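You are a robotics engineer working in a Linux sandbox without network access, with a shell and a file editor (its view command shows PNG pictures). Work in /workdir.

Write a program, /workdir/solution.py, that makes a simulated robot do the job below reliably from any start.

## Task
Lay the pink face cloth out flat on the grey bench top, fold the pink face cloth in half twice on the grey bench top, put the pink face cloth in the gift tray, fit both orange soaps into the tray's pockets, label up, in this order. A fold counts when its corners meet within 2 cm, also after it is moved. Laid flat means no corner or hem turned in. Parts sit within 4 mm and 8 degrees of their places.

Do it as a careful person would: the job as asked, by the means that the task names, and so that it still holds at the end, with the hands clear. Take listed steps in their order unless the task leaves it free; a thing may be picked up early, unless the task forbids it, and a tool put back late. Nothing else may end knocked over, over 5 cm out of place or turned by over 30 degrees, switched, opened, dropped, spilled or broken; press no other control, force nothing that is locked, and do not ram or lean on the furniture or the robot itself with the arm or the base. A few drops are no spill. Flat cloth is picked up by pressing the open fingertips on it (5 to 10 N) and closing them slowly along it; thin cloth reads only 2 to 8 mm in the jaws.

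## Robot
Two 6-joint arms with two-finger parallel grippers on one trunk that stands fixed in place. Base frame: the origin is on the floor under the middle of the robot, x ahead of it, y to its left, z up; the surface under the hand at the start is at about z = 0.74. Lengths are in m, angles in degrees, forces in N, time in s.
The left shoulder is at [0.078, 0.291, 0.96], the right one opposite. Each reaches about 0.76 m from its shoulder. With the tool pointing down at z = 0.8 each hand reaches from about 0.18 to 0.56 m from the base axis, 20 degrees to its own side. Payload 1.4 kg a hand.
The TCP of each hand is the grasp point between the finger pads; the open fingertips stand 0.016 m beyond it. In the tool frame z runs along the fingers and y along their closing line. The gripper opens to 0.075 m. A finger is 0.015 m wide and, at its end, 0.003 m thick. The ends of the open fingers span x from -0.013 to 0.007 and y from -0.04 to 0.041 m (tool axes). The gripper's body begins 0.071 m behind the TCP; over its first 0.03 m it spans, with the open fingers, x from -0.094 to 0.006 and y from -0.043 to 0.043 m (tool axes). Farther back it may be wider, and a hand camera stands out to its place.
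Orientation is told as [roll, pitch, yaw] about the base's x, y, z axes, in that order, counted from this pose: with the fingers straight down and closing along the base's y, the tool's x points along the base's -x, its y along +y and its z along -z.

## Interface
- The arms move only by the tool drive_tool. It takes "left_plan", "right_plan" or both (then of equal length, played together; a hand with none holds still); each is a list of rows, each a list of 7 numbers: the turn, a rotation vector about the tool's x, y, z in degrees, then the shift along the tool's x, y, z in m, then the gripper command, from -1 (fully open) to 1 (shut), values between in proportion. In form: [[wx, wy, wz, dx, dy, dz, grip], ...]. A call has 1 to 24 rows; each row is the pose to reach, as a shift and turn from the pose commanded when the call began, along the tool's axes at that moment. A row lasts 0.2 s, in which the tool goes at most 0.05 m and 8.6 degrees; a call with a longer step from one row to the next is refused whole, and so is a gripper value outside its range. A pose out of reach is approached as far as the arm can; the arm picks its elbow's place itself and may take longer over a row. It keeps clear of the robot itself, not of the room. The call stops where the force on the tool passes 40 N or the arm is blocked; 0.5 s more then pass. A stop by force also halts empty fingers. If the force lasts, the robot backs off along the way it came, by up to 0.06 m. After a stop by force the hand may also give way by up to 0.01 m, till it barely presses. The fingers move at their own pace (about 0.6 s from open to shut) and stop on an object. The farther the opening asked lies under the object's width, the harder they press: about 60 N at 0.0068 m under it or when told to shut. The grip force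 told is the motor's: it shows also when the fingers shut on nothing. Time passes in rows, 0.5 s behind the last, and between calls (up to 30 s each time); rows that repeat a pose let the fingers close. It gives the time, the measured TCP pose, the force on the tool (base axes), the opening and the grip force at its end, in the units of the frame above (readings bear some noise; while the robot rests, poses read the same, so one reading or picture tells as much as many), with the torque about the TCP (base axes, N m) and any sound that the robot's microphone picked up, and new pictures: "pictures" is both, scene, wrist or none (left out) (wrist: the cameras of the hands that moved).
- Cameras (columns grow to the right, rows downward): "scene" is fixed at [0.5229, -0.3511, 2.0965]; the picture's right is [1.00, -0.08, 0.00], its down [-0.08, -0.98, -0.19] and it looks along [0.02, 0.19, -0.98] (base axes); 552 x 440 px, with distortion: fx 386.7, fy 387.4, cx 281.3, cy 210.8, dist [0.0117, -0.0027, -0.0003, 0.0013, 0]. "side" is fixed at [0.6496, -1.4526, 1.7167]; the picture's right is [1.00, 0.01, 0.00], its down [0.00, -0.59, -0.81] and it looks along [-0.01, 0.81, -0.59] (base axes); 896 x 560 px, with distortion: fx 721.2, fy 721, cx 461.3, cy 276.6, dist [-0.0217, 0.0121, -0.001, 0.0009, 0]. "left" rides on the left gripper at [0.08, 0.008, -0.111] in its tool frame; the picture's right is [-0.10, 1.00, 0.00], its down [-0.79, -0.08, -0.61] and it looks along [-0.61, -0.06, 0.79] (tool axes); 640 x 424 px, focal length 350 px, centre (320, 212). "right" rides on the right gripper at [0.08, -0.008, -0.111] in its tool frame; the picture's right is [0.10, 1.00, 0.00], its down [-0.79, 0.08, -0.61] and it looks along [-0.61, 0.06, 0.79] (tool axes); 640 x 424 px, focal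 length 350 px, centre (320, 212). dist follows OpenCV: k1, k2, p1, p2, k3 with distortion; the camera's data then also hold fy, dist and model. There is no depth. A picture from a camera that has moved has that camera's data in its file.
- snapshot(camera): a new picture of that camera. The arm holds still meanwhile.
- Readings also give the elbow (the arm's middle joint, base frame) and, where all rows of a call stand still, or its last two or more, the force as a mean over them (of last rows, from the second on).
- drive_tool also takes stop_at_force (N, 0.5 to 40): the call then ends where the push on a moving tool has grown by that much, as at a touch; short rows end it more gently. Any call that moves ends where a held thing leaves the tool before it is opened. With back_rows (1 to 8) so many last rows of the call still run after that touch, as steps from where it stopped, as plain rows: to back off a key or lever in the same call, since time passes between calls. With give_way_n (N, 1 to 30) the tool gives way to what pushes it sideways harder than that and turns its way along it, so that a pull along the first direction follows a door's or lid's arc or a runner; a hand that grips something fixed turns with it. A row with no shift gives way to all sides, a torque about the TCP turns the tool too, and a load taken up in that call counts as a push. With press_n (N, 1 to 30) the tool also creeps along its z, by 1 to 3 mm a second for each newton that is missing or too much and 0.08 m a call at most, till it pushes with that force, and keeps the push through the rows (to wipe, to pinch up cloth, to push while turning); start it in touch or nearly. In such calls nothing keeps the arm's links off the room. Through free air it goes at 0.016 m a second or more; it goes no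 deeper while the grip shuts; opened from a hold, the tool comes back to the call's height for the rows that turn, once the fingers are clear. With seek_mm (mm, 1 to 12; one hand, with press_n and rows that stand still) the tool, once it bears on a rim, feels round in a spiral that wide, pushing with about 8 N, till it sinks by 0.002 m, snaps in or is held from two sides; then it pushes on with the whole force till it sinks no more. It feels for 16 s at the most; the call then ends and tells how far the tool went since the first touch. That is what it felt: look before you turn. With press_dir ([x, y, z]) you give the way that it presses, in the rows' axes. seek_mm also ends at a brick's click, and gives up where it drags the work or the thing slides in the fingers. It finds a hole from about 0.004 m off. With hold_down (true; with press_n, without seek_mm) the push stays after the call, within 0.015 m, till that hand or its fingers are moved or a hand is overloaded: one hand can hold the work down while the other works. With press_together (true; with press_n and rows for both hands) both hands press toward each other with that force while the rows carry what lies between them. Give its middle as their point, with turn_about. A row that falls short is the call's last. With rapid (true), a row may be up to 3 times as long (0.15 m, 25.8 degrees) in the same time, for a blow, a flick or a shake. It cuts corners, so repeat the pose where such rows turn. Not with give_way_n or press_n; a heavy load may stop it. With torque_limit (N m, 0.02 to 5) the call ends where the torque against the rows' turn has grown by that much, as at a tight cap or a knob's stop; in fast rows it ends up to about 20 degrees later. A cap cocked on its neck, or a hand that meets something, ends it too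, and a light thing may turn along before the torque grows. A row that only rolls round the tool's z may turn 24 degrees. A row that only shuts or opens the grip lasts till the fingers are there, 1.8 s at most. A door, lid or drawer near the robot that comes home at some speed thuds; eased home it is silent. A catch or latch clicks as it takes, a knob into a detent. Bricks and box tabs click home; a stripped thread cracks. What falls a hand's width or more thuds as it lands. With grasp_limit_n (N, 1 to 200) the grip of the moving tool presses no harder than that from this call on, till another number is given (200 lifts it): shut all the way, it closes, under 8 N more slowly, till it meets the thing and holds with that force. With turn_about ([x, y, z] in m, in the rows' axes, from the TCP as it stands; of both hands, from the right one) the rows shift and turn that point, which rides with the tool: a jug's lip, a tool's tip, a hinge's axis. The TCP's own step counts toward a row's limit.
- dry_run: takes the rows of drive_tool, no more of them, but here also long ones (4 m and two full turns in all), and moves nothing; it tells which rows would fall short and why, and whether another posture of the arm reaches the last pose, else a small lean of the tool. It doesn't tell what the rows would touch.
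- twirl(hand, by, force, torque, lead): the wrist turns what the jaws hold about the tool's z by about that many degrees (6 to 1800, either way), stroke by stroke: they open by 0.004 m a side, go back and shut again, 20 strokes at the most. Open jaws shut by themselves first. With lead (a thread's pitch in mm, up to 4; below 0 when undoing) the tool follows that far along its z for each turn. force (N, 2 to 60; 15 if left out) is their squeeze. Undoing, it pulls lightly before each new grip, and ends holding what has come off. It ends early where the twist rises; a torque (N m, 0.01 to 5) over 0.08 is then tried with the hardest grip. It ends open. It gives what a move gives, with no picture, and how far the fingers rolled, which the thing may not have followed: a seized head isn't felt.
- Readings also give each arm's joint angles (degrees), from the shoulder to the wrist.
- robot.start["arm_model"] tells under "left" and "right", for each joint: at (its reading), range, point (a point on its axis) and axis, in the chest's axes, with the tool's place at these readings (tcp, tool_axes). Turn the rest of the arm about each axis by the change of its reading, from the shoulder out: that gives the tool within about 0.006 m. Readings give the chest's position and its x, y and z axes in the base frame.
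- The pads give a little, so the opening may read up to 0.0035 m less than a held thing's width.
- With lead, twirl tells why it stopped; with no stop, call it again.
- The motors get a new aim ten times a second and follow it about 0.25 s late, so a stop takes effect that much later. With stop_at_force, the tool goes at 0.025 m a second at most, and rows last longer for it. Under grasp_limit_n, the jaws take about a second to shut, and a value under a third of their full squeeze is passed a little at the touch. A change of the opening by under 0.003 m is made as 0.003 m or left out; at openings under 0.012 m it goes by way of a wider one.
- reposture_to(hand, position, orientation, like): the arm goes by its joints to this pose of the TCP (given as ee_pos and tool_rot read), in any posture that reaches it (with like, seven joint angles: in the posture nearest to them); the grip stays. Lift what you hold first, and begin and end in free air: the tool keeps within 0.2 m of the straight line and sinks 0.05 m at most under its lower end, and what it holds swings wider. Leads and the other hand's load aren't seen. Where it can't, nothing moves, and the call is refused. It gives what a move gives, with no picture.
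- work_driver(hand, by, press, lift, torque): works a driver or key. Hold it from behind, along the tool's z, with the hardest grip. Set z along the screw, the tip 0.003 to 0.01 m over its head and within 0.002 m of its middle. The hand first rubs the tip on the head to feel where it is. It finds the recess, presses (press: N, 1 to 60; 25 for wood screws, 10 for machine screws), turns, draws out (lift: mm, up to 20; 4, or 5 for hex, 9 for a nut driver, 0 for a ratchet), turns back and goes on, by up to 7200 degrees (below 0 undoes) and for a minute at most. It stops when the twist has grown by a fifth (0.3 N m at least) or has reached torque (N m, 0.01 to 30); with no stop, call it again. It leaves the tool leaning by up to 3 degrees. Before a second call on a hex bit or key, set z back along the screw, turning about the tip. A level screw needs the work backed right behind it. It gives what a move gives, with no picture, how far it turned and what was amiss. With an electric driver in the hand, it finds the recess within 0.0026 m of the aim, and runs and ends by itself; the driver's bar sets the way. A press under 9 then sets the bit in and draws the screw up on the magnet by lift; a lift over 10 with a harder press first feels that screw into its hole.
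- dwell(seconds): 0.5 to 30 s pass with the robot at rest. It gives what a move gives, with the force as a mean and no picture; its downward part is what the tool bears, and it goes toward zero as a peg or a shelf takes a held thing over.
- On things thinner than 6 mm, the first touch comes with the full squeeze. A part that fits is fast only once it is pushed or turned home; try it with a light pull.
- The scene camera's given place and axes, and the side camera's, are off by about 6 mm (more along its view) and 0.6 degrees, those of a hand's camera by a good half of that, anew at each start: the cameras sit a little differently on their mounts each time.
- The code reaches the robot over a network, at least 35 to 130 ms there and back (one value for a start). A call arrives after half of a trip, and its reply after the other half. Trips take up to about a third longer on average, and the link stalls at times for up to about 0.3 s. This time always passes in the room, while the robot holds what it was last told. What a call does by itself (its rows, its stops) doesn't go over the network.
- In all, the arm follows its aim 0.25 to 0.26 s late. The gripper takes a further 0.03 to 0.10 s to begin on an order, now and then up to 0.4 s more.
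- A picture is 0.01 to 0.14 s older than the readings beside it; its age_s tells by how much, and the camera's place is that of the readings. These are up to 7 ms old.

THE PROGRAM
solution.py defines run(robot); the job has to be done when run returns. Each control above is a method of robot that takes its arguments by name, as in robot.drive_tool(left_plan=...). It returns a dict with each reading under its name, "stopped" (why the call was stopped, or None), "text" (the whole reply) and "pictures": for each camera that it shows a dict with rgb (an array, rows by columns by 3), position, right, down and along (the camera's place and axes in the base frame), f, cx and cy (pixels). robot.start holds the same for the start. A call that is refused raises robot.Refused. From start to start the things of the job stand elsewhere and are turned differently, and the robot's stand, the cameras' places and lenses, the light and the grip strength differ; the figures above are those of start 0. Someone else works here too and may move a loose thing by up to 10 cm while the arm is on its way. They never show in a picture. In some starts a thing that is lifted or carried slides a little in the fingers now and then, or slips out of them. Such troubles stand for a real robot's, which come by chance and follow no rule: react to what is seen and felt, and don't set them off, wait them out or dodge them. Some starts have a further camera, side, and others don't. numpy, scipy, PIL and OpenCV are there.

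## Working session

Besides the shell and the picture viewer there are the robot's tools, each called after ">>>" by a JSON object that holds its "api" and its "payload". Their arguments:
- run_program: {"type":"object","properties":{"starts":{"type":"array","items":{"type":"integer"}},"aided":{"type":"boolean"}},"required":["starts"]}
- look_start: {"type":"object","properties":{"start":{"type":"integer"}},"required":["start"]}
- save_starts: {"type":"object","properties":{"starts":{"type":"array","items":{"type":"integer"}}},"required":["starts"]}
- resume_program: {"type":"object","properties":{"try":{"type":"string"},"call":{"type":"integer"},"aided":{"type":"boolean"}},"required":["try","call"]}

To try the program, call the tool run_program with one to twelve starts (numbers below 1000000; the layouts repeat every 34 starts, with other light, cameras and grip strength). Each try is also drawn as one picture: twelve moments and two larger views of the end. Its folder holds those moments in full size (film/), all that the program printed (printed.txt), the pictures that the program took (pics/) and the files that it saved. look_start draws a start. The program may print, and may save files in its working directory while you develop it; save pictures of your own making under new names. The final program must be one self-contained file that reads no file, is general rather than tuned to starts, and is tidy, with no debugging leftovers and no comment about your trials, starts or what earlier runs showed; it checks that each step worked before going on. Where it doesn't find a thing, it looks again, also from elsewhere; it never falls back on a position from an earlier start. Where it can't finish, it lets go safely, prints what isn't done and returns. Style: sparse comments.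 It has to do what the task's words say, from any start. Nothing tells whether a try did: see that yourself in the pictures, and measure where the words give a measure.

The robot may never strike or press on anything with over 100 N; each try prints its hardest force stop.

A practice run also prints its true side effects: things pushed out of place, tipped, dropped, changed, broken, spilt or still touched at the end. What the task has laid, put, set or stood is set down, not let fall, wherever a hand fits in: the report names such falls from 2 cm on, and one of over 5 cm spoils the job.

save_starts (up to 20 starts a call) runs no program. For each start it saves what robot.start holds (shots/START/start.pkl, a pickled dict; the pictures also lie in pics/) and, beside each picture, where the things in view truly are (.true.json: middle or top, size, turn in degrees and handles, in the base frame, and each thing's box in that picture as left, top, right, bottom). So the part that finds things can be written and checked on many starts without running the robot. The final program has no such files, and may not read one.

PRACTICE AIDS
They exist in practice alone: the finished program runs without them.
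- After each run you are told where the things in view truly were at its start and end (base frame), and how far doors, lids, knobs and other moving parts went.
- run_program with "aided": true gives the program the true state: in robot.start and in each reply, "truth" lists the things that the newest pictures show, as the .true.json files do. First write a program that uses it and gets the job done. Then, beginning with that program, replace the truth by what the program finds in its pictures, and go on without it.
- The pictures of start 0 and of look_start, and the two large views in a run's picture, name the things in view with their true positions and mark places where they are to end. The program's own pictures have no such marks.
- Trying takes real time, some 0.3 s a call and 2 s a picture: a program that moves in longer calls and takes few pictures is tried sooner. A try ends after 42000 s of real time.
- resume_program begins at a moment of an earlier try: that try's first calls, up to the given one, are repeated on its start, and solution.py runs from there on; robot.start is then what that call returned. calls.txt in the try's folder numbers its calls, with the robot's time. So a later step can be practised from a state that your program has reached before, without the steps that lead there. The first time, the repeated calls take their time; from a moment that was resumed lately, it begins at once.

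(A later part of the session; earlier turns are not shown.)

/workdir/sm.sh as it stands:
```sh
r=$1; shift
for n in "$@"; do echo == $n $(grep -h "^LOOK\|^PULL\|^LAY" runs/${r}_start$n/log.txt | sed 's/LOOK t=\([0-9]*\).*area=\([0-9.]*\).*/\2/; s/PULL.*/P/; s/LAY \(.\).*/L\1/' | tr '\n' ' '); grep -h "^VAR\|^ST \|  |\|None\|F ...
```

>>> {"api": "run_program", "payload": {"starts": [104,106,107,108,110,112,113,115,119,121,122,123], "aided": true}}

```text
start 104: the program ran to its end; ended at 345 s after 264 calls; force stops 0; side effects: none; picture: runs/046_start104/film.png
truly, at the start (base frame, m): pink face cloth middle [0.692, 0.328, 0.758], its own corners [[0.685, 0.354, 0.743], [0.561, 0.329, 0.745], [0.607, 0.318, 0.764], [0.762, 0.249, 0.743]], 36% lying open; grey bench top top [0.595, -0.13, 0.74], turned -90.0 degrees; gift tray top [0.57, -0.204, 0.745], turned 169.0 degrees; wooden gift tray middle [0.54, -0.198, 0.756], turned 169.0 degrees; lemongrass guest soap middle [0.282, -0.236, 0.754], turned -97.0 degrees; lemongrass guest soap middle [0.273, -0.313, 0.754], turned -97.0 degrees; white soap tray middle [0.277, -0.274, 0.744], turned -97.0 degrees
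truly, at the end (base frame, m): pink face cloth middle [0.586, -0.225, 0.759], its own corners [[0.637, -0.293, 0.765], [0.635, -0.306, 0.755], [0.635, -0.306, 0.748], [0.631, -0.291, 0.748]], 26% lying open; grey bench top top [0.595, -0.13, 0.74], turned -90.0 degrees; gift tray top [0.571, -0.204, 0.745], turned 169.0 degrees; wooden gift tray middle [0.54, -0.198, 0.756], turned 169.0 degrees; lemongrass guest soap middle [0.434, -0.225, 0.771], turned -101.0 degrees; lemongrass guest soap middle [0.452, -0.135, 0.771], turned -101.0 degrees; white soap tray middle [0.277, -0.274, 0.744], turned -97.0 degrees

start 106: the program ran to its end; ended at 324 s after 252 calls; force stops 0; side effects: none; picture: runs/046_start106/film.png
truly, at the start (base frame, m): pink face cloth middle [0.625, 0.208, 0.755], its own corners [[0.624, 0.241, 0.742], [0.502, 0.246, 0.746], [0.527, 0.112, 0.743], [0.686, 0.118, 0.743]], 48% lying open; grey bench top top [0.545, -0.18, 0.74], turned -90.0 degrees; gift tray top [0.438, -0.208, 0.745], turned -79.0 degrees; wooden gift tray middle [0.444, -0.238, 0.756], turned -79.0 degrees; lemongrass guest soap middle [0.237, -0.267, 0.754], turned -87.0 degrees; lemongrass guest soap middle [0.24, -0.345, 0.754], turned -87.0 degrees; white soap tray middle [0.239, -0.306, 0.744], turned -87.0 degrees
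truly, at the end (base frame, m): pink face cloth middle [0.493, -0.307, 0.759], its own corners [[0.567, -0.351, 0.761], [0.566, -0.362, 0.758], [0.568, -0.359, 0.748], [0.543, -0.343, 0.748]], 26% lying open; grey bench top top [0.545, -0.18, 0.74], turned -90.0 degrees; gift tray top [0.467, -0.299, 0.745], turned -80.0 degrees; wooden gift tray middle [0.472, -0.33, 0.756], turned -80.0 degrees; lemongrass guest soap middle [0.535, -0.42, 0.771], turned 10.0 degrees; lemongrass guest soap middle [0.443, -0.437, 0.771], turned -170.0 degrees; white soap tray middle [0.239, -0.306, 0.744], turned -87.0 degrees

start 107: the program ran to its end; ended at 271 s after 209 calls; force stops 0; side effects: none; picture: runs/046_start107/film.png
truly, at the start (base frame, m): pink face cloth middle [0.594, 0.407, 0.757], its own corners [[0.586, 0.433, 0.743], [0.467, 0.4, 0.745], [0.505, 0.36, 0.759], [0.668, 0.336, 0.743]], 39% lying open; grey bench top top [0.595, -0.03, 0.74], turned -90.0 degrees; gift tray top [0.557, -0.186, 0.745], turned -109.0 degrees; wooden gift tray middle [0.547, -0.215, 0.756], turned -109.0 degrees; lemongrass guest soap middle [0.295, -0.103, 0.754], turned -91.0 degrees; lemongrass guest soap middle [0.294, -0.181, 0.754], turned -91.0 degrees; white soap tray middle [0.295, -0.142, 0.744], turned -91.0 degrees
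truly, at the end (base frame, m): pink face cloth middle [0.569, -0.206, 0.759], its own corners [[0.62, -0.284, 0.756], [0.596, -0.294, 0.748], [0.586, -0.292, 0.748], [0.568, -0.271, 0.748]], 26% lying open; grey bench top top [0.595, -0.03, 0.74], turned -90.0 degrees; gift tray top [0.556, -0.187, 0.745], turned -109.0 degrees; wooden gift tray middle [0.546, -0.216, 0.756], turned -109.0 degrees; lemongrass guest soap middle [0.295, -0.103, 0.754], turned -91.0 degrees; lemongrass guest soap middle [0.294, -0.181, 0.754], turned -91.0 degrees; white soap tray middle [0.295, -0.142, 0.744], turned -91.0 degrees

start 108: the program ran to its end; ended at 308 s after 229 calls; force stops 0; side effects: none; picture: runs/046_start108/film.png
truly, at the start (base frame, m): pink face cloth middle [0.563, 0.284, 0.758], its own corners [[0.553, 0.309, 0.742], [0.437, 0.252, 0.745], [0.486, 0.219, 0.762], [0.647, 0.232, 0.743]], 38% lying open; grey bench top top [0.545, -0.18, 0.74], turned -90.0 degrees; gift tray top [0.489, -0.25, 0.745], turned -167.0 degrees; wooden gift tray middle [0.459, -0.257, 0.756], turned -167.0 degrees; lemongrass guest soap middle [0.235, -0.226, 0.754], turned -102.0 degrees; lemongrass guest soap middle [0.219, -0.302, 0.754], turned -102.0 degrees; white soap tray middle [0.227, -0.264, 0.744], turned -102.0 degrees
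truly, at the end (base frame, m): pink face cloth middle [0.524, -0.174, 0.759], its own corners [[0.612, -0.212, 0.755], [0.601, -0.23, 0.753], [0.589, -0.233, 0.748], [0.573, -0.226, 0.748]], 27% lying open; grey bench top top [0.545, -0.18, 0.74], turned -90.0 degrees; gift tray top [0.513, -0.164, 0.745], turned -167.0 degrees; wooden gift tray middle [0.483, -0.171, 0.756], turned -167.0 degrees; lemongrass guest soap middle [0.376, -0.15, 0.771], turned -77.0 degrees; lemongrass guest soap middle [0.397, -0.239, 0.771], turned -77.0 degrees; white soap tray middle [0.227, -0.264, 0.744], turned -102.0 degrees

start 110: the program ran to its end; ended at 321 s after 243 calls; force stops 1, the hardest at 40 N; side effects: none; picture: runs/046_start110/film.png
truly, at the start (base frame, m): pink face cloth middle [0.598, 0.228, 0.756], its own corners [[0.598, 0.267, 0.743], [0.469, 0.212, 0.75], [0.531, 0.127, 0.745], [0.693, 0.175, 0.744]], 43% lying open; grey bench top top [0.545, -0.18, 0.74], turned -90.0 degrees; gift tray top [0.481, -0.342, 0.745], turned 159.0 degrees; wooden gift tray middle [0.452, -0.33, 0.756], turned 159.0 degrees; lemongrass guest soap middle [0.235, -0.284, 0.754], turned -98.0 degrees; lemongrass guest soap middle [0.224, -0.362, 0.754], turned -98.0 degrees; white soap tray middle [0.23, -0.323, 0.744], turned -98.0 degrees
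truly, at the end (base frame, m): pink face cloth middle [0.481, -0.365, 0.76], its own corners [[0.53, -0.44, 0.762], [0.509, -0.451, 0.757], [0.513, -0.45, 0.749], [0.506, -0.436, 0.748]], 26% lying open; grey bench top top [0.545, -0.18, 0.74], turned -90.0 degrees; gift tray top [0.481, -0.342, 0.745], turned 159.0 degrees; wooden gift tray middle [0.452, -0.33, 0.756], turned 159.0 degrees; lemongrass guest soap middle [0.376, -0.251, 0.771], turned -111.0 degrees; lemongrass guest soap middle [0.343, -0.338, 0.771], turned -111.0 degrees; white soap tray middle [0.23, -0.323, 0.744], turned -98.0 degrees

start 112: the program ran to its end; ended at 268 s after 191 calls; force stops 0; side effects: none; picture: runs/046_start112/film.png
truly, at the start (base frame, m): pink face cloth middle [0.613, 0.448, 0.758], its own corners [[0.604, 0.472, 0.743], [0.485, 0.457, 0.745], [0.521, 0.416, 0.761], [0.678, 0.367, 0.743]], 39% lying open; grey bench top top [0.595, -0.03, 0.74], turned -90.0 degrees; gift tray top [0.557, -0.184, 0.745], turned -140.0 degrees; wooden gift tray middle [0.534, -0.204, 0.756], turned -140.0 degrees; lemongrass guest soap middle [0.284, -0.129, 0.754], turned -98.0 degrees; lemongrass guest soap middle [0.274, -0.206, 0.754], turned -98.0 degrees; white soap tray middle [0.279, -0.167, 0.744], turned -98.0 degrees
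truly, at the end (base frame, m): pink face cloth middle [0.62, -0.248, 0.76], its own corners [[0.637, -0.332, 0.766], [0.615, -0.335, 0.757], [0.616, -0.335, 0.748], [0.617, -0.322, 0.748]], 26% lying open; grey bench top top [0.595, -0.03, 0.74], turned -90.0 degrees; gift tray top [0.612, -0.226, 0.745], turned -137.0 degrees; wooden gift tray middle [0.589, -0.248, 0.756], turned -137.0 degrees; lemongrass guest soap middle [0.284, -0.129, 0.754], turned -98.0 degrees; lemongrass guest soap middle [0.274, -0.206, 0.754], turned -98.0 degrees; white soap tray middle [0.279, -0.167, 0.744], turned -98.0 degrees

start 113: the program ran to its end; ended at 311 s after 241 calls; force stops 0; side effects: none; picture: runs/046_start113/film.png
truly, at the start (base frame, m): pink face cloth middle [0.587, 0.236, 0.757], its own corners [[0.582, 0.262, 0.743], [0.458, 0.246, 0.749], [0.508, 0.158, 0.747], [0.655, 0.157, 0.743]], 40% lying open; grey bench top top [0.595, -0.18, 0.74], turned -90.0 degrees; gift tray top [0.488, -0.293, 0.745], turned -78.0 degrees; wooden gift tray middle [0.495, -0.323, 0.756], turned -78.0 degrees; lemongrass guest soap middle [0.3, -0.281, 0.754], turned -99.0 degrees; lemongrass guest soap middle [0.289, -0.358, 0.754], turned -99.0 degrees; white soap tray middle [0.295, -0.319, 0.744], turned -99.0 degrees
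truly, at the end (base frame, m): pink face cloth middle [0.498, -0.307, 0.761], its own corners [[0.575, -0.347, 0.763], [0.562, -0.366, 0.764], [0.565, -0.364, 0.749], [0.549, -0.362, 0.748]], 25% lying open; grey bench top top [0.595, -0.18, 0.74], turned -90.0 degrees; gift tray top [0.488, -0.293, 0.745], turned -78.0 degrees; wooden gift tray middle [0.494, -0.323, 0.756], turned -78.0 degrees; lemongrass guest soap middle [0.469, -0.431, 0.771], turned -168.0 degrees; lemongrass guest soap middle [0.56, -0.412, 0.771], turned 12.0 degrees; white soap tray middle [0.295, -0.32, 0.744], turned -99.0 degrees

start 115: the program ran to its end; ended at 406 s after 297 calls; force stops 0; side effects: none; picture: runs/046_start115/film.png
truly, at the start (base frame, m): pink face cloth middle [0.623, 0.338, 0.757], its own corners [[0.614, 0.366, 0.743], [0.495, 0.32, 0.747], [0.549, 0.249, 0.746], [0.71, 0.28, 0.743]], 41% lying open; grey bench top top [0.645, -0.13, 0.74], turned -90.0 degrees; gift tray top [0.522, -0.146, 0.745], turned -79.0 degrees; wooden gift tray middle [0.527, -0.177, 0.756], turned -79.0 degrees; lemongrass guest soap middle [0.336, -0.182, 0.754], turned -106.0 degrees; lemongrass guest soap middle [0.314, -0.257, 0.754], turned -106.0 degrees; white soap tray middle [0.325, -0.219, 0.744], turned -106.0 degrees
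truly, at the end (base frame, m): pink face cloth middle [0.543, -0.155, 0.761], its own corners [[0.615, -0.184, 0.763], [0.606, -0.217, 0.76], [0.605, -0.213, 0.748], [0.589, -0.195, 0.748]], 25% lying open; grey bench top top [0.645, -0.13, 0.74], turned -90.0 degrees; gift tray top [0.521, -0.146, 0.745], turned -79.0 degrees; wooden gift tray middle [0.527, -0.177, 0.756], turned -79.0 degrees; lemongrass guest soap middle [0.591, -0.266, 0.771], turned 11.0 degrees; lemongrass guest soap middle [0.501, -0.283, 0.771], turned -169.0 degrees; white soap tray middle [0.325, -0.219, 0.744], turned -106.0 degrees

start 119: the program ran to its end; ended at 334 s after 239 calls; force stops 0; side effects: none; picture: runs/046_start119/film.png
truly, at the start (base frame, m): pink face cloth middle [0.605, 0.187, 0.758], its own corners [[0.597, 0.212, 0.743], [0.477, 0.178, 0.745], [0.516, 0.142, 0.761], [0.68, 0.114, 0.743]], 38% lying open; grey bench top top [0.595, -0.23, 0.74], turned -90.0 degrees; gift tray top [0.544, -0.348, 0.745], turned -177.0 degrees; wooden gift tray middle [0.513, -0.35, 0.756], turned -177.0 degrees; lemongrass guest soap middle [0.294, -0.308, 0.754], turned -85.0 degrees; lemongrass guest soap middle [0.301, -0.386, 0.754], turned -85.0 degrees; white soap tray middle [0.297, -0.347, 0.744], turned -85.0 degrees
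truly, at the end (base frame, m): pink face cloth middle [0.289, 0.142, 0.757], its own corners [[0.29, 0.054, 0.758], [0.277, 0.051, 0.752], [0.28, 0.056, 0.743], [0.298, 0.083, 0.742]], 24% lying open; grey bench top top [0.595, -0.23, 0.74], turned -90.0 degrees; gift tray top [0.544, -0.348, 0.745], turned -177.0 degrees; wooden gift tray middle [0.513, -0.35, 0.756], turned -177.0 degrees; lemongrass guest soap middle [0.294, -0.308, 0.754], turned -85.0 degrees; lemongrass guest soap middle [0.301, -0.386, 0.754], turned -85.0 degrees; white soap tray middle [0.297, -0.347, 0.744], turned -85.0 degrees

start 121: the program ran to its end; ended at 345 s after 244 calls; force stops 0; side effects: none; picture: runs/046_start121/film.png
truly, at the start (base frame, m): pink face cloth middle [0.59, 0.442, 0.758], its own corners [[0.572, 0.466, 0.743], [0.464, 0.441, 0.745], [0.5, 0.43, 0.762], [0.657, 0.362, 0.743]], 37% lying open; grey bench top top [0.595, -0.03, 0.74], turned -90.0 degrees; gift tray top [0.479, -0.28, 0.745], turned 72.0 degrees; wooden gift tray middle [0.488, -0.25, 0.756], turned 72.0 degrees; lemongrass guest soap middle [0.292, -0.131, 0.754], turned -100.0 degrees; lemongrass guest soap middle [0.278, -0.208, 0.754], turned -100.0 degrees; white soap tray middle [0.285, -0.17, 0.744], turned -100.0 degrees
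truly, at the end (base frame, m): pink face cloth middle [0.495, -0.29, 0.759], its own corners [[0.527, -0.368, 0.771], [0.521, -0.368, 0.748], [0.514, -0.382, 0.75], [0.525, -0.371, 0.764]], 26% lying open; grey bench top top [0.595, -0.03, 0.74], turned -90.0 degrees; gift tray top [0.479, -0.28, 0.745], turned 72.0 degrees; wooden gift tray middle [0.489, -0.251, 0.756], turned 72.0 degrees; lemongrass guest soap middle [0.477, -0.141, 0.771], turned -18.0 degrees; lemongrass guest soap middle [0.564, -0.17, 0.771], turned 160.0 degrees; white soap tray middle [0.285, -0.17, 0.744], turned -100.0 degrees

start 122: the program ran to its end; ended at 302 s after 218 calls; force stops 0; side effects: none; picture: runs/046_start122/film.png
truly, at the start (base frame, m): pink face cloth middle [0.581, 0.247, 0.755], its own corners [[0.58, 0.279, 0.742], [0.459, 0.284, 0.748], [0.482, 0.154, 0.743], [0.641, 0.157, 0.743]], 47% lying open; grey bench top top [0.595, -0.18, 0.74], turned -90.0 degrees; gift tray top [0.473, -0.265, 0.745], turned -90.0 degrees; wooden gift tray middle [0.473, -0.296, 0.756], turned -90.0 degrees; lemongrass guest soap middle [0.282, -0.262, 0.754], turned -102.0 degrees; lemongrass guest soap middle [0.266, -0.338, 0.754], turned -102.0 degrees; white soap tray middle [0.274, -0.3, 0.744], turned -102.0 degrees
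truly, at the end (base frame, m): pink face cloth middle [0.484, -0.283, 0.76], its own corners [[0.559, -0.333, 0.756], [0.541, -0.351, 0.755], [0.539, -0.347, 0.748], [0.52, -0.338, 0.748]], 25% lying open; grey bench top top [0.595, -0.18, 0.74], turned -90.0 degrees; gift tray top [0.473, -0.264, 0.745], turned -90.0 degrees; wooden gift tray middle [0.473, -0.295, 0.756], turned -90.0 degrees; lemongrass guest soap middle [0.519, -0.395, 0.771], turned 180.0 degrees; lemongrass guest soap middle [0.428, -0.395, 0.771], turned 180.0 degrees; white soap tray middle [0.274, -0.3, 0.744], turned -102.0 degrees

start 123: the program ran to its end; ended at 341 s after 252 calls; force stops 0; side effects: none; picture: runs/046_start123/film.png
truly, at the start (base frame, m): pink face cloth middle [0.557, 0.273, 0.755], its own corners [[0.559, 0.304, 0.742], [0.438, 0.312, 0.748], [0.453, 0.185, 0.743], [0.614, 0.181, 0.743]], 47% lying open; grey bench top top [0.545, -0.13, 0.74], turned -90.0 degrees; gift tray top [0.505, -0.283, 0.745], turned -108.0 degrees; wooden gift tray middle [0.495, -0.313, 0.756], turned -108.0 degrees; lemongrass guest soap middle [0.234, -0.212, 0.754], turned -89.0 degrees; lemongrass guest soap middle [0.236, -0.29, 0.754], turned -89.0 degrees; white soap tray middle [0.235, -0.251, 0.744], turned -89.0 degrees
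truly, at the end (base frame, m): pink face cloth middle [0.509, -0.306, 0.761], its own corners [[0.552, -0.384, 0.756], [0.554, -0.384, 0.749], [0.538, -0.379, 0.748], [0.515, -0.364, 0.748]], 24% lying open; grey bench top top [0.545, -0.13, 0.74], turned -90.0 degrees; gift tray top [0.504, -0.283, 0.745], turned -108.0 degrees; wooden gift tray middle [0.495, -0.313, 0.756], turned -108.0 degrees; lemongrass guest soap middle [0.421, -0.394, 0.771], turned 162.0 degrees; lemongrass guest soap middle [0.508, -0.423, 0.771], turned 162.0 degrees; white soap tray middle [0.235, -0.251, 0.744], turned -89.0 degrees
```

```bash
cd /workdir; for d in runs/046_*; do echo $d; grep -E "^ST (fold1|fold2|stow|press|jig|tuck)|SPAN|NOTE|^  tray (\[|None|now)|JIG|^BED|stopped|EXC" $d/log.txt | grep -v "left the tool" | sed -E "s/np.float64//g; s/ A \[.*top/ top/; s/\{'rough.*'tray'//" | cut -c1-130 ; done
```

```text
runs/046_start104
NOTE again
  SPAN [(130.4), (143.2)] 0.1375
  SPAN [(132.8), (141.6)] 0.1364
  SPAN [(124.0), (130.4)] 0.129
ST fold1 B-A[-2, -14] C-D[7, -17] z [3, 11, 16, 5] top 25 t=123
NOTE thin 0.0056
ST fold2 B-A[-13, 2] C-D[-12, -7] z [3, 11, 11, 3] top 23 t=149
  SPAN [(136.8)] 0.139
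  SPAN [(134.2)] 0.135
ST fold2 B[-12, 1] C[-14, 10] D[-1, 18] max=20 z [3, 10, 20, 25] top 46 t=189
  tray [12.265  3.789 -7.653] : [0.99]}
NOTE again
  tray now [-0.951  1.662 -4.01 ] : (0.83, 0.6993453926421308)}
ST stow B[-11, -3] C[-9, -1] D[5, 0] max=16 z [8, 10, 18, 29] top 47 t=237
BED along -83.0 68.0 across -76.0 70.0 area 0.26 overhang -0.013 tray [ 0.534 -0.197]
ST press B[-11, -3] C[-9, 0] D[6, 5] max=19 z [8, 12, 18, 27] top 42 t=247
  JIG 0 told [-19. -27.] went [-5. -6.]  tray [0.54, -0.198] 169.0
ST jig B[-10, -4] C[-9, -2] D[7, 4] max=19 z [8, 14, 20, 28] top 41 t=250
  JIG 0.008 told [-27. -35.] went [-7. -7.]  tray [0.54, -0.198] 169.0
ST jig B[-9, -5] C[-8, -3] D[9, 3] max=19 z [8, 14, 20, 28] top 40 t=251
  JIG 0.016 told [-35. -43.] went [ -9. -11.]  tray [0.54, -0.198] 169.0
ST jig B[-9, -6] C[-7, -4] D[8, 3] max=19 z [8, 15, 22, 29] top 40 t=253
  JIG 0.024 told [-43. -51.] went [-11. -14.]  tray [0.54, -0.198] 169.0
ST jig B[-10, -6] C[-8, -4] D[8, 2] max=19 z [8, 16, 24, 30] top 41 t=254
ST tuck B[-14, -7] C[-14, -7] D[-1, -6] max=16 z [8, 8, 15, 25] top 40 t=259
BED along -91.0 57.0 across -86.0 56.0 area 0.265 overhang -0.005 tray [ 0.534 -0.197]
  tray [ 535.6 -201.1 769.1] [ 1.4 -0.4 168. ] {'tray': [0.99]}
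  tray [ 538.4 -197.8 769.2] [ 1.1  0.1 168.6] {'tray': [0.99]}
  tray [ 538.3 -197.8 769.8] [ 1.1  0.2 168.4] {'tray': [1.0]}
  tray [ 539.1 -197.2 769.8] [ 1.  0.2 168.6] {'tray': [0.97]}
  tray [ 536.3 -201.  773.5] [ 1.8 -0. 168.1] {'tray': [0.96]}
  tray [ 538.9 -200.8 773.9] [ 1.7  0.5 167.9] {'tray': [0.9]}
  tray [ 539.8 -198.2 774.2] [ 1.7  0.8 168.2] {'tray': [0.88]}
  tray [ 539.6 -198.3 774.6] [ 1.5  0.7 168.1] {'tray': [0.91]}
runs/046_start106
NOTE again
  SPAN [(128.0), (141.5)] 0.1375
  SPAN [(128.8), (142.6)] 0.1364
  SPAN [(124.7), (137.1)] 0.129
ST fold1 B-A[-11, -14] C-D[6, -18] z [3, 7, 12, 3] top 24 t=118
NOTE thin 0.0043
ST fold2 B-A[-13, 9] C-D[-13, -8] z [3, 8, 11, 3] top 23 t=142
  SPAN [(138.4)] 0.139
  SPAN [(137.6)] 0.135
ST fold2 B[-12, 10] C[-10, 16] D[0, 18] max=19 z [3, 8, 26, 26] top 46 t=181
  tray [-0.854  6.526 -9.19 ] : [0.99]}
  tray now [-0.414  0.413 -0.982] : (0.78, 0.6366084254697847)}
ST stow B[-16, -11] C[-13, -12] D[-1, -11] max=19 z [8, 8, 28, 27] top 47 t=221
BED along -81.0 78.0 across -75.0 67.0 area 0.263 overhang -0.017 tray [ 0.479 -0.33 ]
ST press B[-16, -14] C[-14, -10] D[-2, -8] max=21 z [8, 16, 30, 31] top 38 t=231
  JIG 0 told [-28. -33.] went [-10.  -6.]  tray [0.473, -0.329] -80.0
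ST jig B[-17, -19] C[-15, -15] D[-5, -12] max=25 z [8, 11, 26, 27] top 38 t=234
  JIG 0.008 told [-36. -41.] went [-16. -11.]  tray [0.473, -0.329] -80.0
ST jig B[-16, -21] C[-17, -17] D[-6, -14] max=26 z [8, 11, 25, 26] top 37 t=235
  JIG 0.016 told [-44. -49.] went [-21. -16.]  tray [0.473, -0.329] -80.0
ST jig B[-17, -22] C[-18, -19] D[-7, -16] max=28 z [8, 11, 25, 26] top 36 t=236
  JIG 0.024 told [-52. -57.] went [-24. -19.]  tray [0.473, -0.329] -80.0
ST jig B[-18, -23] C[-20, -19] D[-8, -17] max=29 z [8, 9, 23, 25] top 37 t=238
ST tuck B[-19, -23] C[-22, -20] D[-11, -23] max=31 z [8, 8, 18, 21] top 38 t=242
BED along -97.0 64.0 across -90.0 55.0 area 0.272 overhang -0.001 tray [ 0.479 -0.329]
  tray [ 474. -331.2 770.6] [ 0.  2.8 -82.1] {'tray': [1.0]}
  tray [ 475.4 -332.7 772. ] [ 0.2  2.8 -82.2] {'tray': [1.0]}
  tray [ 474.9 -333.  771.8] [ 0.3  2.8 -82.3] {'tray': [0.99]}
  tray [ 480.9 -329.2 779.3] [ 1.4  2.3 -82.8] {'tray': [0.92]}
  tray [ 481.4 -330.1 780.5] [ 1.7  2.1 -82.6] {'tray': [0.91]}
  tray [ 480.3 -331.3 779.6] [ 1.4  2.1 -82.7] {'tray': [0.9]}
  tray [ 480.9 -332.2 779.6] [ 1.4  1.7 -82.5] {'tray': [0.91]}
runs/046_start107
NOTE again
  SPAN [(137.5), (141.3)] 0.1375
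  SPAN [(142.0), (138.3)] 0.1364
  SPAN [(131.0), (127.7)] 0.129
ST fold1 B-A[5, -2] C-D[-11, -5] z [3, 9, 19, 3] top 22 t=151
NOTE again
  SPAN [(140.8)] 0.139
  SPAN [(137.3)] 0.135
ST fold2 B[-1, -5] C[1, -15] D[25, -21] max=32 z [3, 8, 17, 27] top 38 t=197
  tray [ 6.799  0.64  -5.025] : [1.0]}
NOTE again
  tray now [-0.213  0.133 -1.386] : (0.6, 0.6183716413388001)}
ST stow B[-7, -6] C[-6, -15] D[11, -30] max=32 z [8, 8, 13, 26] top 47 t=246
BED along -80.0 70.0 across -82.0 63.0 area 0.255 overhang -0.014 tray [ 0.547 -0.21 ]
ST press B[-8, -6] C[-5, -15] D[12, -27] max=29 z [8, 10, 14, 31] top 51 t=259
  JIG 0 told [-20. -24.] went [-5. -6.]  tray [0.546, -0.216] -109.0
ST jig B[-6, -14] C[-2, -23] D[18, -34] max=38 z [8, 9, 12, 31] top 47 t=261
  JIG 0.008 told [-28. -32.] went [-6. -7.]  tray [0.546, -0.216] -109.0
ST jig B[-6, -15] C[-2, -23] D[18, -35] max=39 z [8, 9, 12, 31] top 46 t=262
  JIG 0.016 told [-36. -40.] went [-10. -13.]  tray [0.546, -0.216] -109.0
ST jig B[-6, -15] C[-3, -25] D[19, -39] max=43 z [8, 8, 12, 32] top 45 t=264
  JIG 0.024 told [-44. -48.] went [-18. -21.]  tray [0.546, -0.216] -109.0
ST jig B[-10, -23] C[-7, -33] D[14, -49] max=51 z [8, 8, 12, 29] top 47 t=265
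ST tuck B[-13, -24] C[-11, -34] D[7, -53] max=54 z [8, 8, 8, 16] top 45 t=271
BED along -89.0 55.0 across -91.0 48.0 area 0.261 overhang -0.006 tray [ 0.548 -0.21 ]
runs/046_start108
  SPAN [(140.6), (146.1)] 0.1375
  SPAN [(146.2), (139.6)] 0.1364
  SPAN [(135.4), (126.0)] 0.129
ST fold1 B-A[0, -7] C-D[-6, -9] z [3, 14, 17, 4] top 23 t=120
  SPAN [(139.0)] 0.139
  SPAN [(138.3)] 0.135
ST fold2 B[-5, 0] C[-3, -3] D[14, -7] max=21 z [3, 9, 21, 26] top 39 t=158
  tray [22.256 -2.011 -4.825] : [0.82, 1.0, 1.0, 1.0, 1.0, 1.0, 1.0, 1.0, 1.0, 1.0]}
NOTE again
  tray now [0.146 0.725 0.159] : (0.3, 0.6113799175659537)}
ST stow B[-1, -3] C[0, -4] D[14, -13] max=19 z [8, 13, 28, 30] top 47 t=207
BED along -65.0 86.0 across -63.0 88.0 area 0.259 overhang -0.009 tray [ 0.477 -0.155]
ST press B[-3, -5] C[1, -5] D[15, -14] max=21 z [8, 13, 25, 26] top 45 t=223
  JIG 0 told [-34. -42.] went [-10.  -7.]  tray [0.483, -0.171] -167.0
ST jig B[-3, -6] C[1, -9] D[19, -19] max=27 z [8, 14, 25, 31] top 42 t=227
  JIG 0.008 told [-42. -50.] went [-13. -10.]  tray [0.483, -0.171] -167.0
ST jig B[-4, -7] C[1, -10] D[16, -21] max=26 z [8, 15, 26, 31] top 41 t=228
  JIG 0.016 told [-50. -58.] went [-15. -13.]  tray [0.483, -0.171] -167.0
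ST jig B[-3, -8] C[2, -11] D[17, -21] max=27 z [8, 15, 27, 30] top 44 t=230
  JIG 0.024 told [-58. -66.] went [-21. -18.]  tray [0.483, -0.171] -167.0
ST jig B[-3, -11] C[-1, -14] D[14, -24] max=28 z [9, 17, 30, 33] top 46 t=231
ST tuck B[-10, -14] C[-10, -27] D[6, -41] max=41 z [8, 8, 13, 15] top 42 t=237
BED along -83.0 63.0 across -86.0 64.0 area 0.27 overhang -0.012 tray [ 0.477 -0.155]
  tray [ 481.7 -169.5 772.3] [ -0.6  2.2 -168.2] : [0.61, 0.99, 0.99, 0.99, 0.99, 0.99, 0.99, 0.99, 0.99, 0.99]}
  tray [ 482. -171.5 772.2] [ -0.8  2.2 -168.5] {'tray': [0.99]}
  tray [ 482.5 -171.3 773.1] [ -0.8  2.4 -168.3] {'tray': [0.97]}
  tray [ 478.1 -166.3 771.4] [ -0.6  2.1 -168.2] {'tray': [0.95]}
  tray [ 478.3 -168.7 772.4] [ -0.9  2.3 -168.6] {'tray': [0.91]}
  tray [ 478.3 -166.9 772.1] [ -0.8  2.4 -168.5] {'tray': [0.87]}
runs/046_start110
  | ['stopped in row 3 (left hand): the force on the tool passed its limit at 40 N (the readings are from after the stop); the com
NOTE again
NOTE again
  SPAN [(141.1), (140.4)] 0.1375
  SPAN [(138.7), (137.9)] 0.1364
  SPAN [(129.9), (126.3)] 0.129
ST fold1 B-A[1, -7] C-D[-1, -9] z [3, 13, 16, 4] top 24 t=129
  SPAN [(136.5)] 0.139
  SPAN [(135.7)] 0.135
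ST fold2 B[-7, -1] C[-5, 2] D[11, -5] max=18 z [3, 9, 22, 25] top 40 t=168
  tray [ 5.449 -0.351 -8.099] : [1.0]}
NOTE again
  tray now [-0.281  2.047 -3.409] : (0.75, 0.5718534086944066)}
ST stow B[2, -3] C[0, 2] D[17, -9] max=20 z [8, 13, 22, 25] top 47 t=217
BED along -84.0 57.0 across -60.0 82.0 area 0.256 overhang -0.012 tray [ 0.432 -0.334]
ST press B[-5, 0] C[-7, 7] D[8, -4] max=18 z [9, 14, 25, 27] top 43 t=228
  JIG 0 told [-18. -40.] went [-8. -8.]  tray [0.452, -0.33] 159.0
ST jig B[-6, -1] C[-7, 4] D[7, -6] max=17 z [9, 14, 24, 28] top 44 t=231
  JIG 0.008 told [-26. -48.] went [-12. -14.]  tray [0.452, -0.33] 159.0
ST jig B[-7, -4] C[-8, 2] D[7, -7] max=18 z [10, 15, 26, 30] top 43 t=233
  JIG 0.016 told [-34. -56.] went [-19. -22.]  tray [0.452, -0.33] 159.0
ST jig B[-12, -11] C[-13, -6] D[3, -15] max=18 z [10, 16, 26, 31] top 46 t=234
ST tuck B[-11, -11] C[-13, -8] D[4, -24] max=24 z [8, 9, 17, 22] top 46 t=239
BED along -95.0 51.0 across -77.0 67.0 area 0.271 overhang -0.003 tray [ 0.433 -0.334]
  tray [ 441.8 -325.6 766.4] [ 2.  -0.9 161.4] {'tray': [0.99]}
  tray [ 446.8 -325.3 768.9] [ 2.1  0.4 162.3] {'tray': [0.96]}
  tray [ 446.7 -327.4 768.9] [ 2.  0.3 162. ] {'tray': [0.98]}
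  tray [ 447. -325.3 768.7] [ 2.1  0.4 162.2] {'tray': [0.98]}
  tray [ 448.1 -328.2 771.4] [ 2.6  0.2 161.4] : [0.64, 0.94, 0.94, 0.94, 0.94, 0.94, 0.94, 0.94, 0.94, 0.52]}
  tray [ 452.9 -324.7 772.9] [ 2.2  1.1 162.2] {'tray': [0.89]}
  tray [ 452.5 -324.4 772.3] [ 2.3  1. 162.1] {'tray': [0.92]}
  tray [ 452.9 -324.4 772.3] [ 2.2  1.1 162. ] {'tray': [0.88]}
runs/046_start112
  SPAN [(131.6), (145.0)] 0.1375
  SPAN [(132.1), (143.5)] 0.1364
  SPAN [(130.2), (133.6)] 0.129
ST fold1 B-A[-10, -11] C-D[-5, -12] z [3, 14, 17, 3] top 25 t=158
  SPAN [(135.2)] 0.139
  SPAN [(133.7)] 0.135
ST fold2 B[-8, 9] C[-9, 12] D[4, 6] max=15 z [3, 10, 21, 24] top 44 t=196
  tray [ 9.486 -1.527  0.562] : [1.0]}
NOTE again
  tray now [0.46  0.245 0.907] : (1.06, 0.6732255011228294)}
ST stow B[-8, 5] C[-9, 6] D[7, -6] max=20 z [8, 12, 27, 32] top 49 t=245
BED along -70.0 84.0 across -70.0 73.0 area 0.256 overhang -0.013 tray [ 0.602 -0.246]
ST press B[-5, -6] C[-3, -4] D[14, -16] max=22 z [8, 11, 22, 28] top 49 t=257
  JIG 0 told [-32. -31.] went [-7. -9.]  tray [0.589, -0.248] -137.0
ST jig B[-6, -7] C[-4, -4] D[13, -17] max=22 z [8, 10, 22, 28] top 47 t=260
  JIG 0.008 told [-40. -39.] went [-14. -18.]  tray [0.589, -0.248] -137.0
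ST jig B[-7, -11] C[-5, -9] D[12, -21] max=24 z [8, 8, 20, 26] top 48 t=261
  JIG 0.016 told [-48. -47.] went [-17. -21.]  tray [0.589, -0.248] -137.0
ST jig B[-7, -11] C[-6, -9] D[12, -19] max=23 z [8, 8, 20, 26] top 49 t=263
ST tuck B[-10, -9] C[-10, -8] D[8, -21] max=22 z [8, 8, 17, 26] top 42 t=268
BED along -88.0 69.0 across -102.0 46.0 area 0.263 overhang 0.005 tray [ 0.602 -0.246]
runs/046_start113
NOTE again
  SPAN [(131.2), (140.8)] 0.1375
  SPAN [(133.6), (144.0)] 0.1364
  SPAN [(128.8), (128.8)] 0.129
ST fold1 B-A[-9, -12] C-D[-2, -11] z [3, 16, 18, 3] top 23 t=112
  SPAN [(135.9)] 0.139
  SPAN [(134.9)] 0.135
ST fold2 B[-11, 7] C[-8, 17] D[5, 17] max=19 z [3, 12, 25, 24] top 43 t=149
  tray [ 3.903 -9.657 -6.984] : [0.99]}
  tray now [-0.342  0.886 -1.464] : (0.8, 0.57088416735308)}
ST stow B[-3, -1] C[-8, 8] D[5, 1] max=16 z [8, 12, 35, 38] top 49 t=191
BED along -98.0 62.0 across -73.0 82.0 area 0.257 overhang -0.0 tray [ 0.492 -0.325]
ST press B[-5, -7] C[-8, 7] D[5, 1] max=14 z [8, 13, 36, 36] top 37 t=200
  JIG 0 told [ -8. -34.] went [-1. -1.]  tray [0.495, -0.323] -78.0
ST jig B[-2, -13] C[-2, 0] D[11, -7] max=15 z [9, 14, 37, 37] top 39 t=203
  JIG 0.008 told [-16. -42.] went [-4. -2.]  tray [0.495, -0.323] -78.0
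ST jig B[-3, -14] C[-2, -1] D[11, -9] max=16 z [8, 13, 36, 36] top 39 t=204
  JIG 0.016 told [-24. -50.] went [-6. -5.]  tray [0.495, -0.323] -78.0
ST jig B[-4, -13] C[-3, -1] D[10, -13] max=18 z [8, 13, 34, 33] top 39 t=206
ST tuck B[-6, -15] C[-7, -12] D[9, -29] max=30 z [8, 9, 24, 23] top 40 t=210
BED along -99.0 50.0 across -73.0 64.0 area 0.268 overhang 0.0 tray [ 0.491 -0.325]
  tray [ 485.3 -321.8 764.8] [ -0.8 -1.4 -76.1] {'tray': [0.99]}
  tray [ 485. -318.1 764.5] [ -0.5 -1.5 -75.6] {'tray': [0.97]}
  tray [ 487.2 -319.6 764. ] [ -0.4 -2. -75.6] {'tray': [0.97]}
  tray [ 485.7 -321.4 765.4] [ -0.3 -1.8 -75.8] {'tray': [0.97]}
  tray [ 485.9 -321.8 765.5] [ -0.5 -1.8 -76. ] {'tray': [0.97]}
  tray [ 486.4 -319.2 764.4] [ -0.5 -2. -75.7] {'tray': [0.97]}
  tray [ 494.1 -326.1 769.8] [ -0.7 -2.5 -75.8] {'tray': [0.92]}
  tray [ 495.6 -326.3 770.8] [ -0.6 -2.5 -76.4] {'tray': [0.92]}
  tray [ 495.3 -324.6 771. ] [ -0.6 -2.5 -76.1] {'tray': [0.92]}
  tray [ 495.3 -324.  771. ] [ -0.5 -2.5 -76.1] {'tray': [0.92]}
runs/046_start115
  SPAN [(133.6), (145.5)] 0.1375
  SPAN [(133.1), (144.7)] 0.1364
  SPAN [(129.1), (137.2)] 0.129
ST fold1 B-A[-10, -18] C-D[-2, -17] z [3, 13, 17, 3] top 27 t=148
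  SPAN [(133.7)] 0.139
  SPAN [(132.8)] 0.135
ST fold2 B[-16, 8] C[-10, 11] D[14, 11] max=30 z [3, 7, 16, 21] top 40 t=186
  tray [-3.774 -1.414  1.384] : [1.0]}
  tray now [-0.131 -0.207  1.497] : (0.72, 0.7824429691568991)}
ST stow B[-11, 8] C[-16, 8] D[21, -10] max=41 z [8, 11, 36, 33] top 51 t=228
BED along -70.0 76.0 across -83.0 61.0 area 0.243 overhang -0.012 tray [ 0.523 -0.188]
ST press B[-15, 4] C[-14, 10] D[18, -7] max=36 z [8, 13, 37, 40] top 53 t=241
  JIG 0 told [-33. -26.] went [-10.   3.]  tray [0.527, -0.177] -79.0
ST jig B[-12, -2] C[-13, 3] D[21, -9] max=36 z [8, 9, 33, 37] top 51 t=244
  JIG 0.008 told [-41. -34.] went [-11.   2.]  tray [0.527, -0.177] -79.0
ST jig B[-12, -2] C[-13, 2] D[20, -9] max=35 z [8, 9, 32, 37] top 51 t=245
  JIG 0.016 told [-49. -42.] went [-22.  -5.]  tray [0.527, -0.177] -79.0
ST jig B[-16, -10] C[-18, -4] D[17, -14] max=36 z [8, 9, 34, 37] top 51 t=246
ST tuck B[-20, -13] C[-24, -13] D[7, -27] max=34 z [8, 8, 20, 23] top 46 t=252
BED along -82.0 66.0 across -88.0 47.0 area 0.25 overhang -0.01 tray [ 0.523 -0.188]
  tray [ 531.1 -178.  767.6] [ -0.4  0.1 -81.3] {'tray': [0.99]}
  tray [ 531.3 -177.5 768.3] [ -0.4  0.2 -81. ] {'tray': [0.98]}
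  tray [ 530.7 -175.2 768.2] [ -0.5  0.2 -80.8] {'tray': [0.98]}
  tray [ 531. -175.7 768.2] [ -0.4  0. -80.8] {'tray': [0.97]}
  tray [ 530.1 -180.  769.7] [ -1.7 -0.2 -81.1] {'tray': [0.92]}
  tray [ 530.5 -177.4 770.7] [ -1.3 -0.1 -81. ] {'tray': [0.91]}
  tray [ 530.4 -177.2 770.3] [ -1.1 -0. -81.1] {'tray': [0.92]}
  tray [ 530.7 -176.7 770.9] [ -1.2 -0.1 -81. ] {'tray': [0.91]}
  tray [ 530.3 -176.6 770.7] [ -1.2 -0.1 -80.9] {'tray': [0.92]}
  tray [ 530.3 -176.8 771. ] [ -0.9  0.1 -81.1] {'tray': [0.91]}
  tray [ 530.5 -176.3 771.4] [ -1.2 -0. -81. ] {'tray': [0.92]}
  tray [ 530.8 -178.8 770.4] [ -1.3 -0.1 -81.4] {'tray': [0.92]}
  tray [ 530.6 -179.1 770.6] [ -1.2 -0. -81.3] {'tray': [0.91]}
  tray [ 530.8 -178.3 770.8] [ -0.9  0. -81.3] {'tray': [0.91]}
  tray [ 531. -178.9 771.1] [ -1.  0. -81.2] {'tray': [0.92]}
  tray [ 530.8 -176.9 771.2] [ -0.9  0. -81. ] {'tray': [0.91]}
  tray [ 530.4 -176.2 769.9] [ -1.2 -0. -80.9] {'tray': [0.91]}
  tray [ 530.3 -176.2 771.3] [ -1.  0. -81.] {'tray': [0.92]}
  tray [ 530.2 -176.6 769.8] [ -1.4 -0.1 -81. ] {'tray': [0.92]}
  tray [ 529.9 -177.4 770.1] [ -1.1  0.1 -81.1] {'tray': [0.91]}
  tray [ 529.9 -176.1 770.3] [ -1.2  0. -81. ] {'tray': [0.91]}
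  tray [ 529.7 -176.3 770.1] [ -1.4 -0.1 -81. ] {'tray': [0.92]}
  tray [ 529.9 -177.  770.1] [ -1.2  0.1 -81.1] {'tray': [0.92]}
runs/046_start119
NOTE again
  SPAN [(131.3), (146.1)] 0.1375
  SPAN [(133.1), (141.9)] 0.1364
  SPAN [(127.2), (130.4)] 0.129
ST fold1 B-A[-3, -11] C-D[-12, -6] z [3, 13, 11, 3] top 24 t=121
  SPAN [(135.1)] 0.139
  SPAN [(134.1)] 0.135
ST fold2 B[-8, 3] C[-7, 8] D[8, -1] max=17 z [3, 9, 22, 22] top 41 t=164
  tray [18.394 -9.085 -4.389] : [0.7, 1.0, 1.0, 1.0, 1.0, 1.0, 1.0, 1.0, 1.0, 1.0]}
  tray now [-1.169  0.407 -1.925] : (0.3, 0.6045987321255363)}
ST stow B[-22, -2] C[-24, -7] D[-12, -20] max=25 z [13, 24, 49, 41] top 65 t=211
BED along -52.0 93.0 across -62.0 72.0 area 0.218 overhang -0.003 tray [ 0.504 -0.361]
  | EXC ion.py", line 1947, in run
runs/046_start121
  SPAN [(132.9), (146.2)] 0.1375
  SPAN [(132.1), (145.4)] 0.1364
  SPAN [(130.3), (131.7)] 0.129
ST fold1 B-A[-7, -12] C-D[0, -16] z [4, 14, 10, 3] top 20 t=147
  SPAN [(135.8)] 0.139
  SPAN [(133.2)] 0.135
ST fold2 B[-12, 6] C[0, 3] D[1, 7] max=14 z [3, 9, 18, 24] top 36 t=188
  tray [ 4.913  6.655 -0.733] : [0.99]}
  tray now [-0.163  0.212  0.123] : (1.06, 0.7975220818281452)}
ST stow B[-9, 7] C[7, 3] D[9, 4] max=18 z [8, 20, 26, 31] top 54 t=231
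BED along -80.0 75.0 across -88.0 56.0 area 0.254 overhang -0.008 tray [ 0.49 -0.24]
ST press B[-11, 11] C[7, 8] D[8, 12] max=19 z [9, 15, 25, 30] top 50 t=242
  JIG 0 told [-24. -24.] went [-8. -1.]  tray [0.488, -0.25] 72.0
ST jig B[-11, 9] C[8, 5] D[9, 9] max=20 z [9, 13, 26, 31] top 46 t=244
  JIG 0.008 told [-32. -32.] went [-11.  -4.]  tray [0.488, -0.25] 72.0
ST jig B[-11, 4] C[7, 2] D[9, 5] max=20 z [10, 12, 26, 31] top 45 t=246
  JIG 0.016 told [-40. -40.] went [-15.  -8.]  tray [0.488, -0.251] 72.0
ST jig B[-12, 4] C[6, 1] D[9, 5] max=21 z [10, 12, 27, 32] top 44 t=247
ST tuck B[-16, 2] C[-1, -5] D[2, -6] max=19 z [8, 10, 24, 31] top 43 t=252
BED along -88.0 61.0 across -89.0 49.0 area 0.265 overhang -0.006 tray [ 0.49 -0.24]
  tray [ 482. -250.9 767.3] [ 0.1 -1. 69.4] : [0.44, 0.98, 0.38, 0.98, 0.37, 0.98, 0.26, 0.23, 0.4, 0.98]}
  tray [ 483.5 -251.8 767.3] [ 0.6 -1.8 69.4] {'tray': [0.97]}
  tray [ 483.1 -249.3 767.4] [ 0.4 -1.6 69.5] {'tray': [0.97]}
  tray [ 483.8 -249.1 766.1] [ 0.8 -2. 69.7] {'tray': [0.96]}
  tray [ 486.8 -243.3 768. ] [-0.3 -1.9 69.9] {'tray': [1.0]}
  tray [ 487. -245.8 767.8] [-0.3 -2. 69.8] {'tray': [0.95]}
  tray [ 486.9 -247.2 767.9] [-0.3 -1.9 69.5] {'tray': [0.91]}
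  tray [ 486.7 -245.7 768.6] [-0.5 -2. 69.8] {'tray': [0.88]}
runs/046_start122
  SPAN [(133.9), (138.2)] 0.1375
  SPAN [(135.7), (143.0)] 0.1364
  SPAN [(130.0), (126.9)] 0.129
ST fold1 B-A[-3, -10] C-D[-6, -22] z [3, 15, 15, 3] top 26 t=121
  SPAN [(136.2)] 0.139
  SPAN [(135.0)] 0.135
ST fold2 B[-9, 4] C[-8, 14] D[5, 11] max=16 z [3, 10, 22, 23] top 41 t=162
  tray [  5.498 -12.362  -6.091] : [0.97]}
  tray now [-0.286  1.08  -1.521] : (0.42, 0.575858332622924)}
ST stow B[0, -5] C[-2, 1] D[13, -7] max=17 z [8, 12, 31, 34] top 50 t=204
BED along -79.0 69.0 across -69.0 74.0 area 0.249 overhang -0.016 tray [ 0.467 -0.287]
ST press B[1, -13] C[-2, -2] D[13, -12] max=18 z [8, 14, 29, 36] top 37 t=214
  JIG 0 told [-26. -35.] went [-7. -4.]  tray [0.473, -0.296] -90.0
ST jig B[0, -16] C[-4, -8] D[14, -18] max=23 z [8, 14, 27, 34] top 36 t=217
  JIG 0.008 told [-34. -43.] went [-16. -12.]  tray [0.473, -0.296] -90.0
ST jig B[-6, -15] C[-8, -12] D[6, -27] max=27 z [8, 12, 22, 27] top 37 t=218
  JIG 0.016 told [-42. -51.] went [-26. -22.]  tray [0.473, -0.296] -90.0
ST jig B[-10, -17] C[-14, -17] D[-1, -34] max=34 z [7, 13, 22, 25] top 39 t=220
ST tuck B[-9, -18] C[-14, -20] D[2, -39] max=39 z [8, 8, 14, 16] top 42 t=224
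BED along -93.0 53.0 across -85.0 53.0 area 0.26 overhang -0.007 tray [ 0.467 -0.287]
  tray [ 464.1 -296.9 768.9] [ 0.7 -1. -85.2] {'tray': [0.99]}
  tray [ 463.5 -297.5 768.3] [ 0.9 -1. -85. ] {'tray': [0.97]}
  tray [ 463.9 -296.3 768.6] [ 1.  -1.2 -84.9] {'tray': [0.96]}
  tray [ 461.1 -299.2 765.7] [ 0.7 -1.4 -85.5] : [0.55, 0.95, 0.94, 0.95, 0.95, 0.58, 0.94, 0.52, 0.95, 0.59]}
  tray [ 460.6 -298.  764.7] [ 0.9 -1.8 -85.2] {'tray': [0.9]}
  tray [ 460.4 -297.6 766.9] [ 0.9 -1.6 -85. ] {'tray': [0.9]}
  tray [ 461.1 -297.6 765.4] [ 1.3 -1.9 -85.1] {'tray': [0.9]}
runs/046_start123
  SPAN [(142.5), (147.4)] 0.1375
  SPAN [(131.1), (142.2)] 0.1364
  SPAN [(125.3), (135.4)] 0.129
ST fold1 B-A[-8, -18] C-D[5, -20] z [3, 14, 18, 3] top 24 t=123
NOTE thin 0.0054
ST fold2 B-A[-18, 6] C-D[-16, -11] z [3, 14, 14, 3] top 23 t=148
  SPAN [(142.6)] 0.139
  SPAN [(137.8)] 0.135
ST fold2 B[-17, 6] C[-8, 2] D[-6, 18] max=19 z [3, 10, 18, 23] top 41 t=188
  tray [ 4.742  5.601 -6.343] : [0.97]}
  tray now [-0.65  -0.587  0.072] : (0.44, 0.6159720032844357)}
ST stow B[6, -14] C[6, -17] D[10, -7] max=18 z [8, 12, 24, 34] top 52 t=231
BED along -71.0 76.0 across -62.0 79.0 area 0.244 overhang -0.017 tray [ 0.493 -0.306]
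ST press B[5, -16] C[7, -17] D[11, -5] max=18 z [8, 15, 26, 32] top 51 t=240
  JIG 0 told [-32. -37.] went [-10.  -9.]  tray [0.495, -0.313] -108.0
ST jig B[2, -16] C[6, -23] D[10, -10] max=24 z [8, 16, 29, 33] top 53 t=243
  JIG 0.008 told [-40. -45.] went [-16. -14.]  tray [0.495, -0.313] -108.0
ST jig B[1, -15] C[3, -28] D[7, -14] max=29 z [8, 15, 25, 33] top 54 t=245
  JIG 0.016 told [-48. -53.] went [-26. -22.]  tray [0.495, -0.313] -108.0
ST jig B[-4, -19] C[-1, -33] D[-1, -22] max=33 z [8, 12, 16, 26] top 56 t=246
  JIG 0.024 told [-56. -61.] went [-32. -28.]  tray [0.495, -0.313] -108.0
ST jig B[-4, -22] C[-5, -39] D[-7, -27] max=39 z [7, 9, 13, 23] top 56 t=248
ST tuck B[-6, -26] C[-5, -43] D[-6, -41] max=43 z [8, 8, 9, 16] top 50 t=252
BED along -86.0 51.0 across -84.0 53.0 area 0.24 overhang -0.012 tray [ 0.492 -0.306]
  tray [ 499.6 -312.7 779.6] [ -0.9  2.4 -108.9] {'tray': [0.98]}
  tray [ 499.9 -315.8 780.9] [ -1.2  2.5 -109.1] {'tray': [0.99]}
  tray [ 500.1 -316.  781.1] [ -1.3  3. -108.9] {'tray': [0.98]}
  tray [ 501. -314.7 780.8] [ -1.   2.6 -108.7] {'tray': [0.97]}
  tray [ 499.5 -313.6 776.4] [ -0.3  2.1 -108.9] {'tray': [0.91]}
  tray [ 499.2 -314.9 776.9] [ -0.4  2.2 -108.7] {'tray': [0.89]}
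  tray [ 500. -316.1 777.2] [ -0.3  2.1 -108.7] {'tray': [0.89]}
  tray [ 499.8 -314.8 777.4] [ -0.3  2.1 -108.5] {'tray': [0.89]}
```

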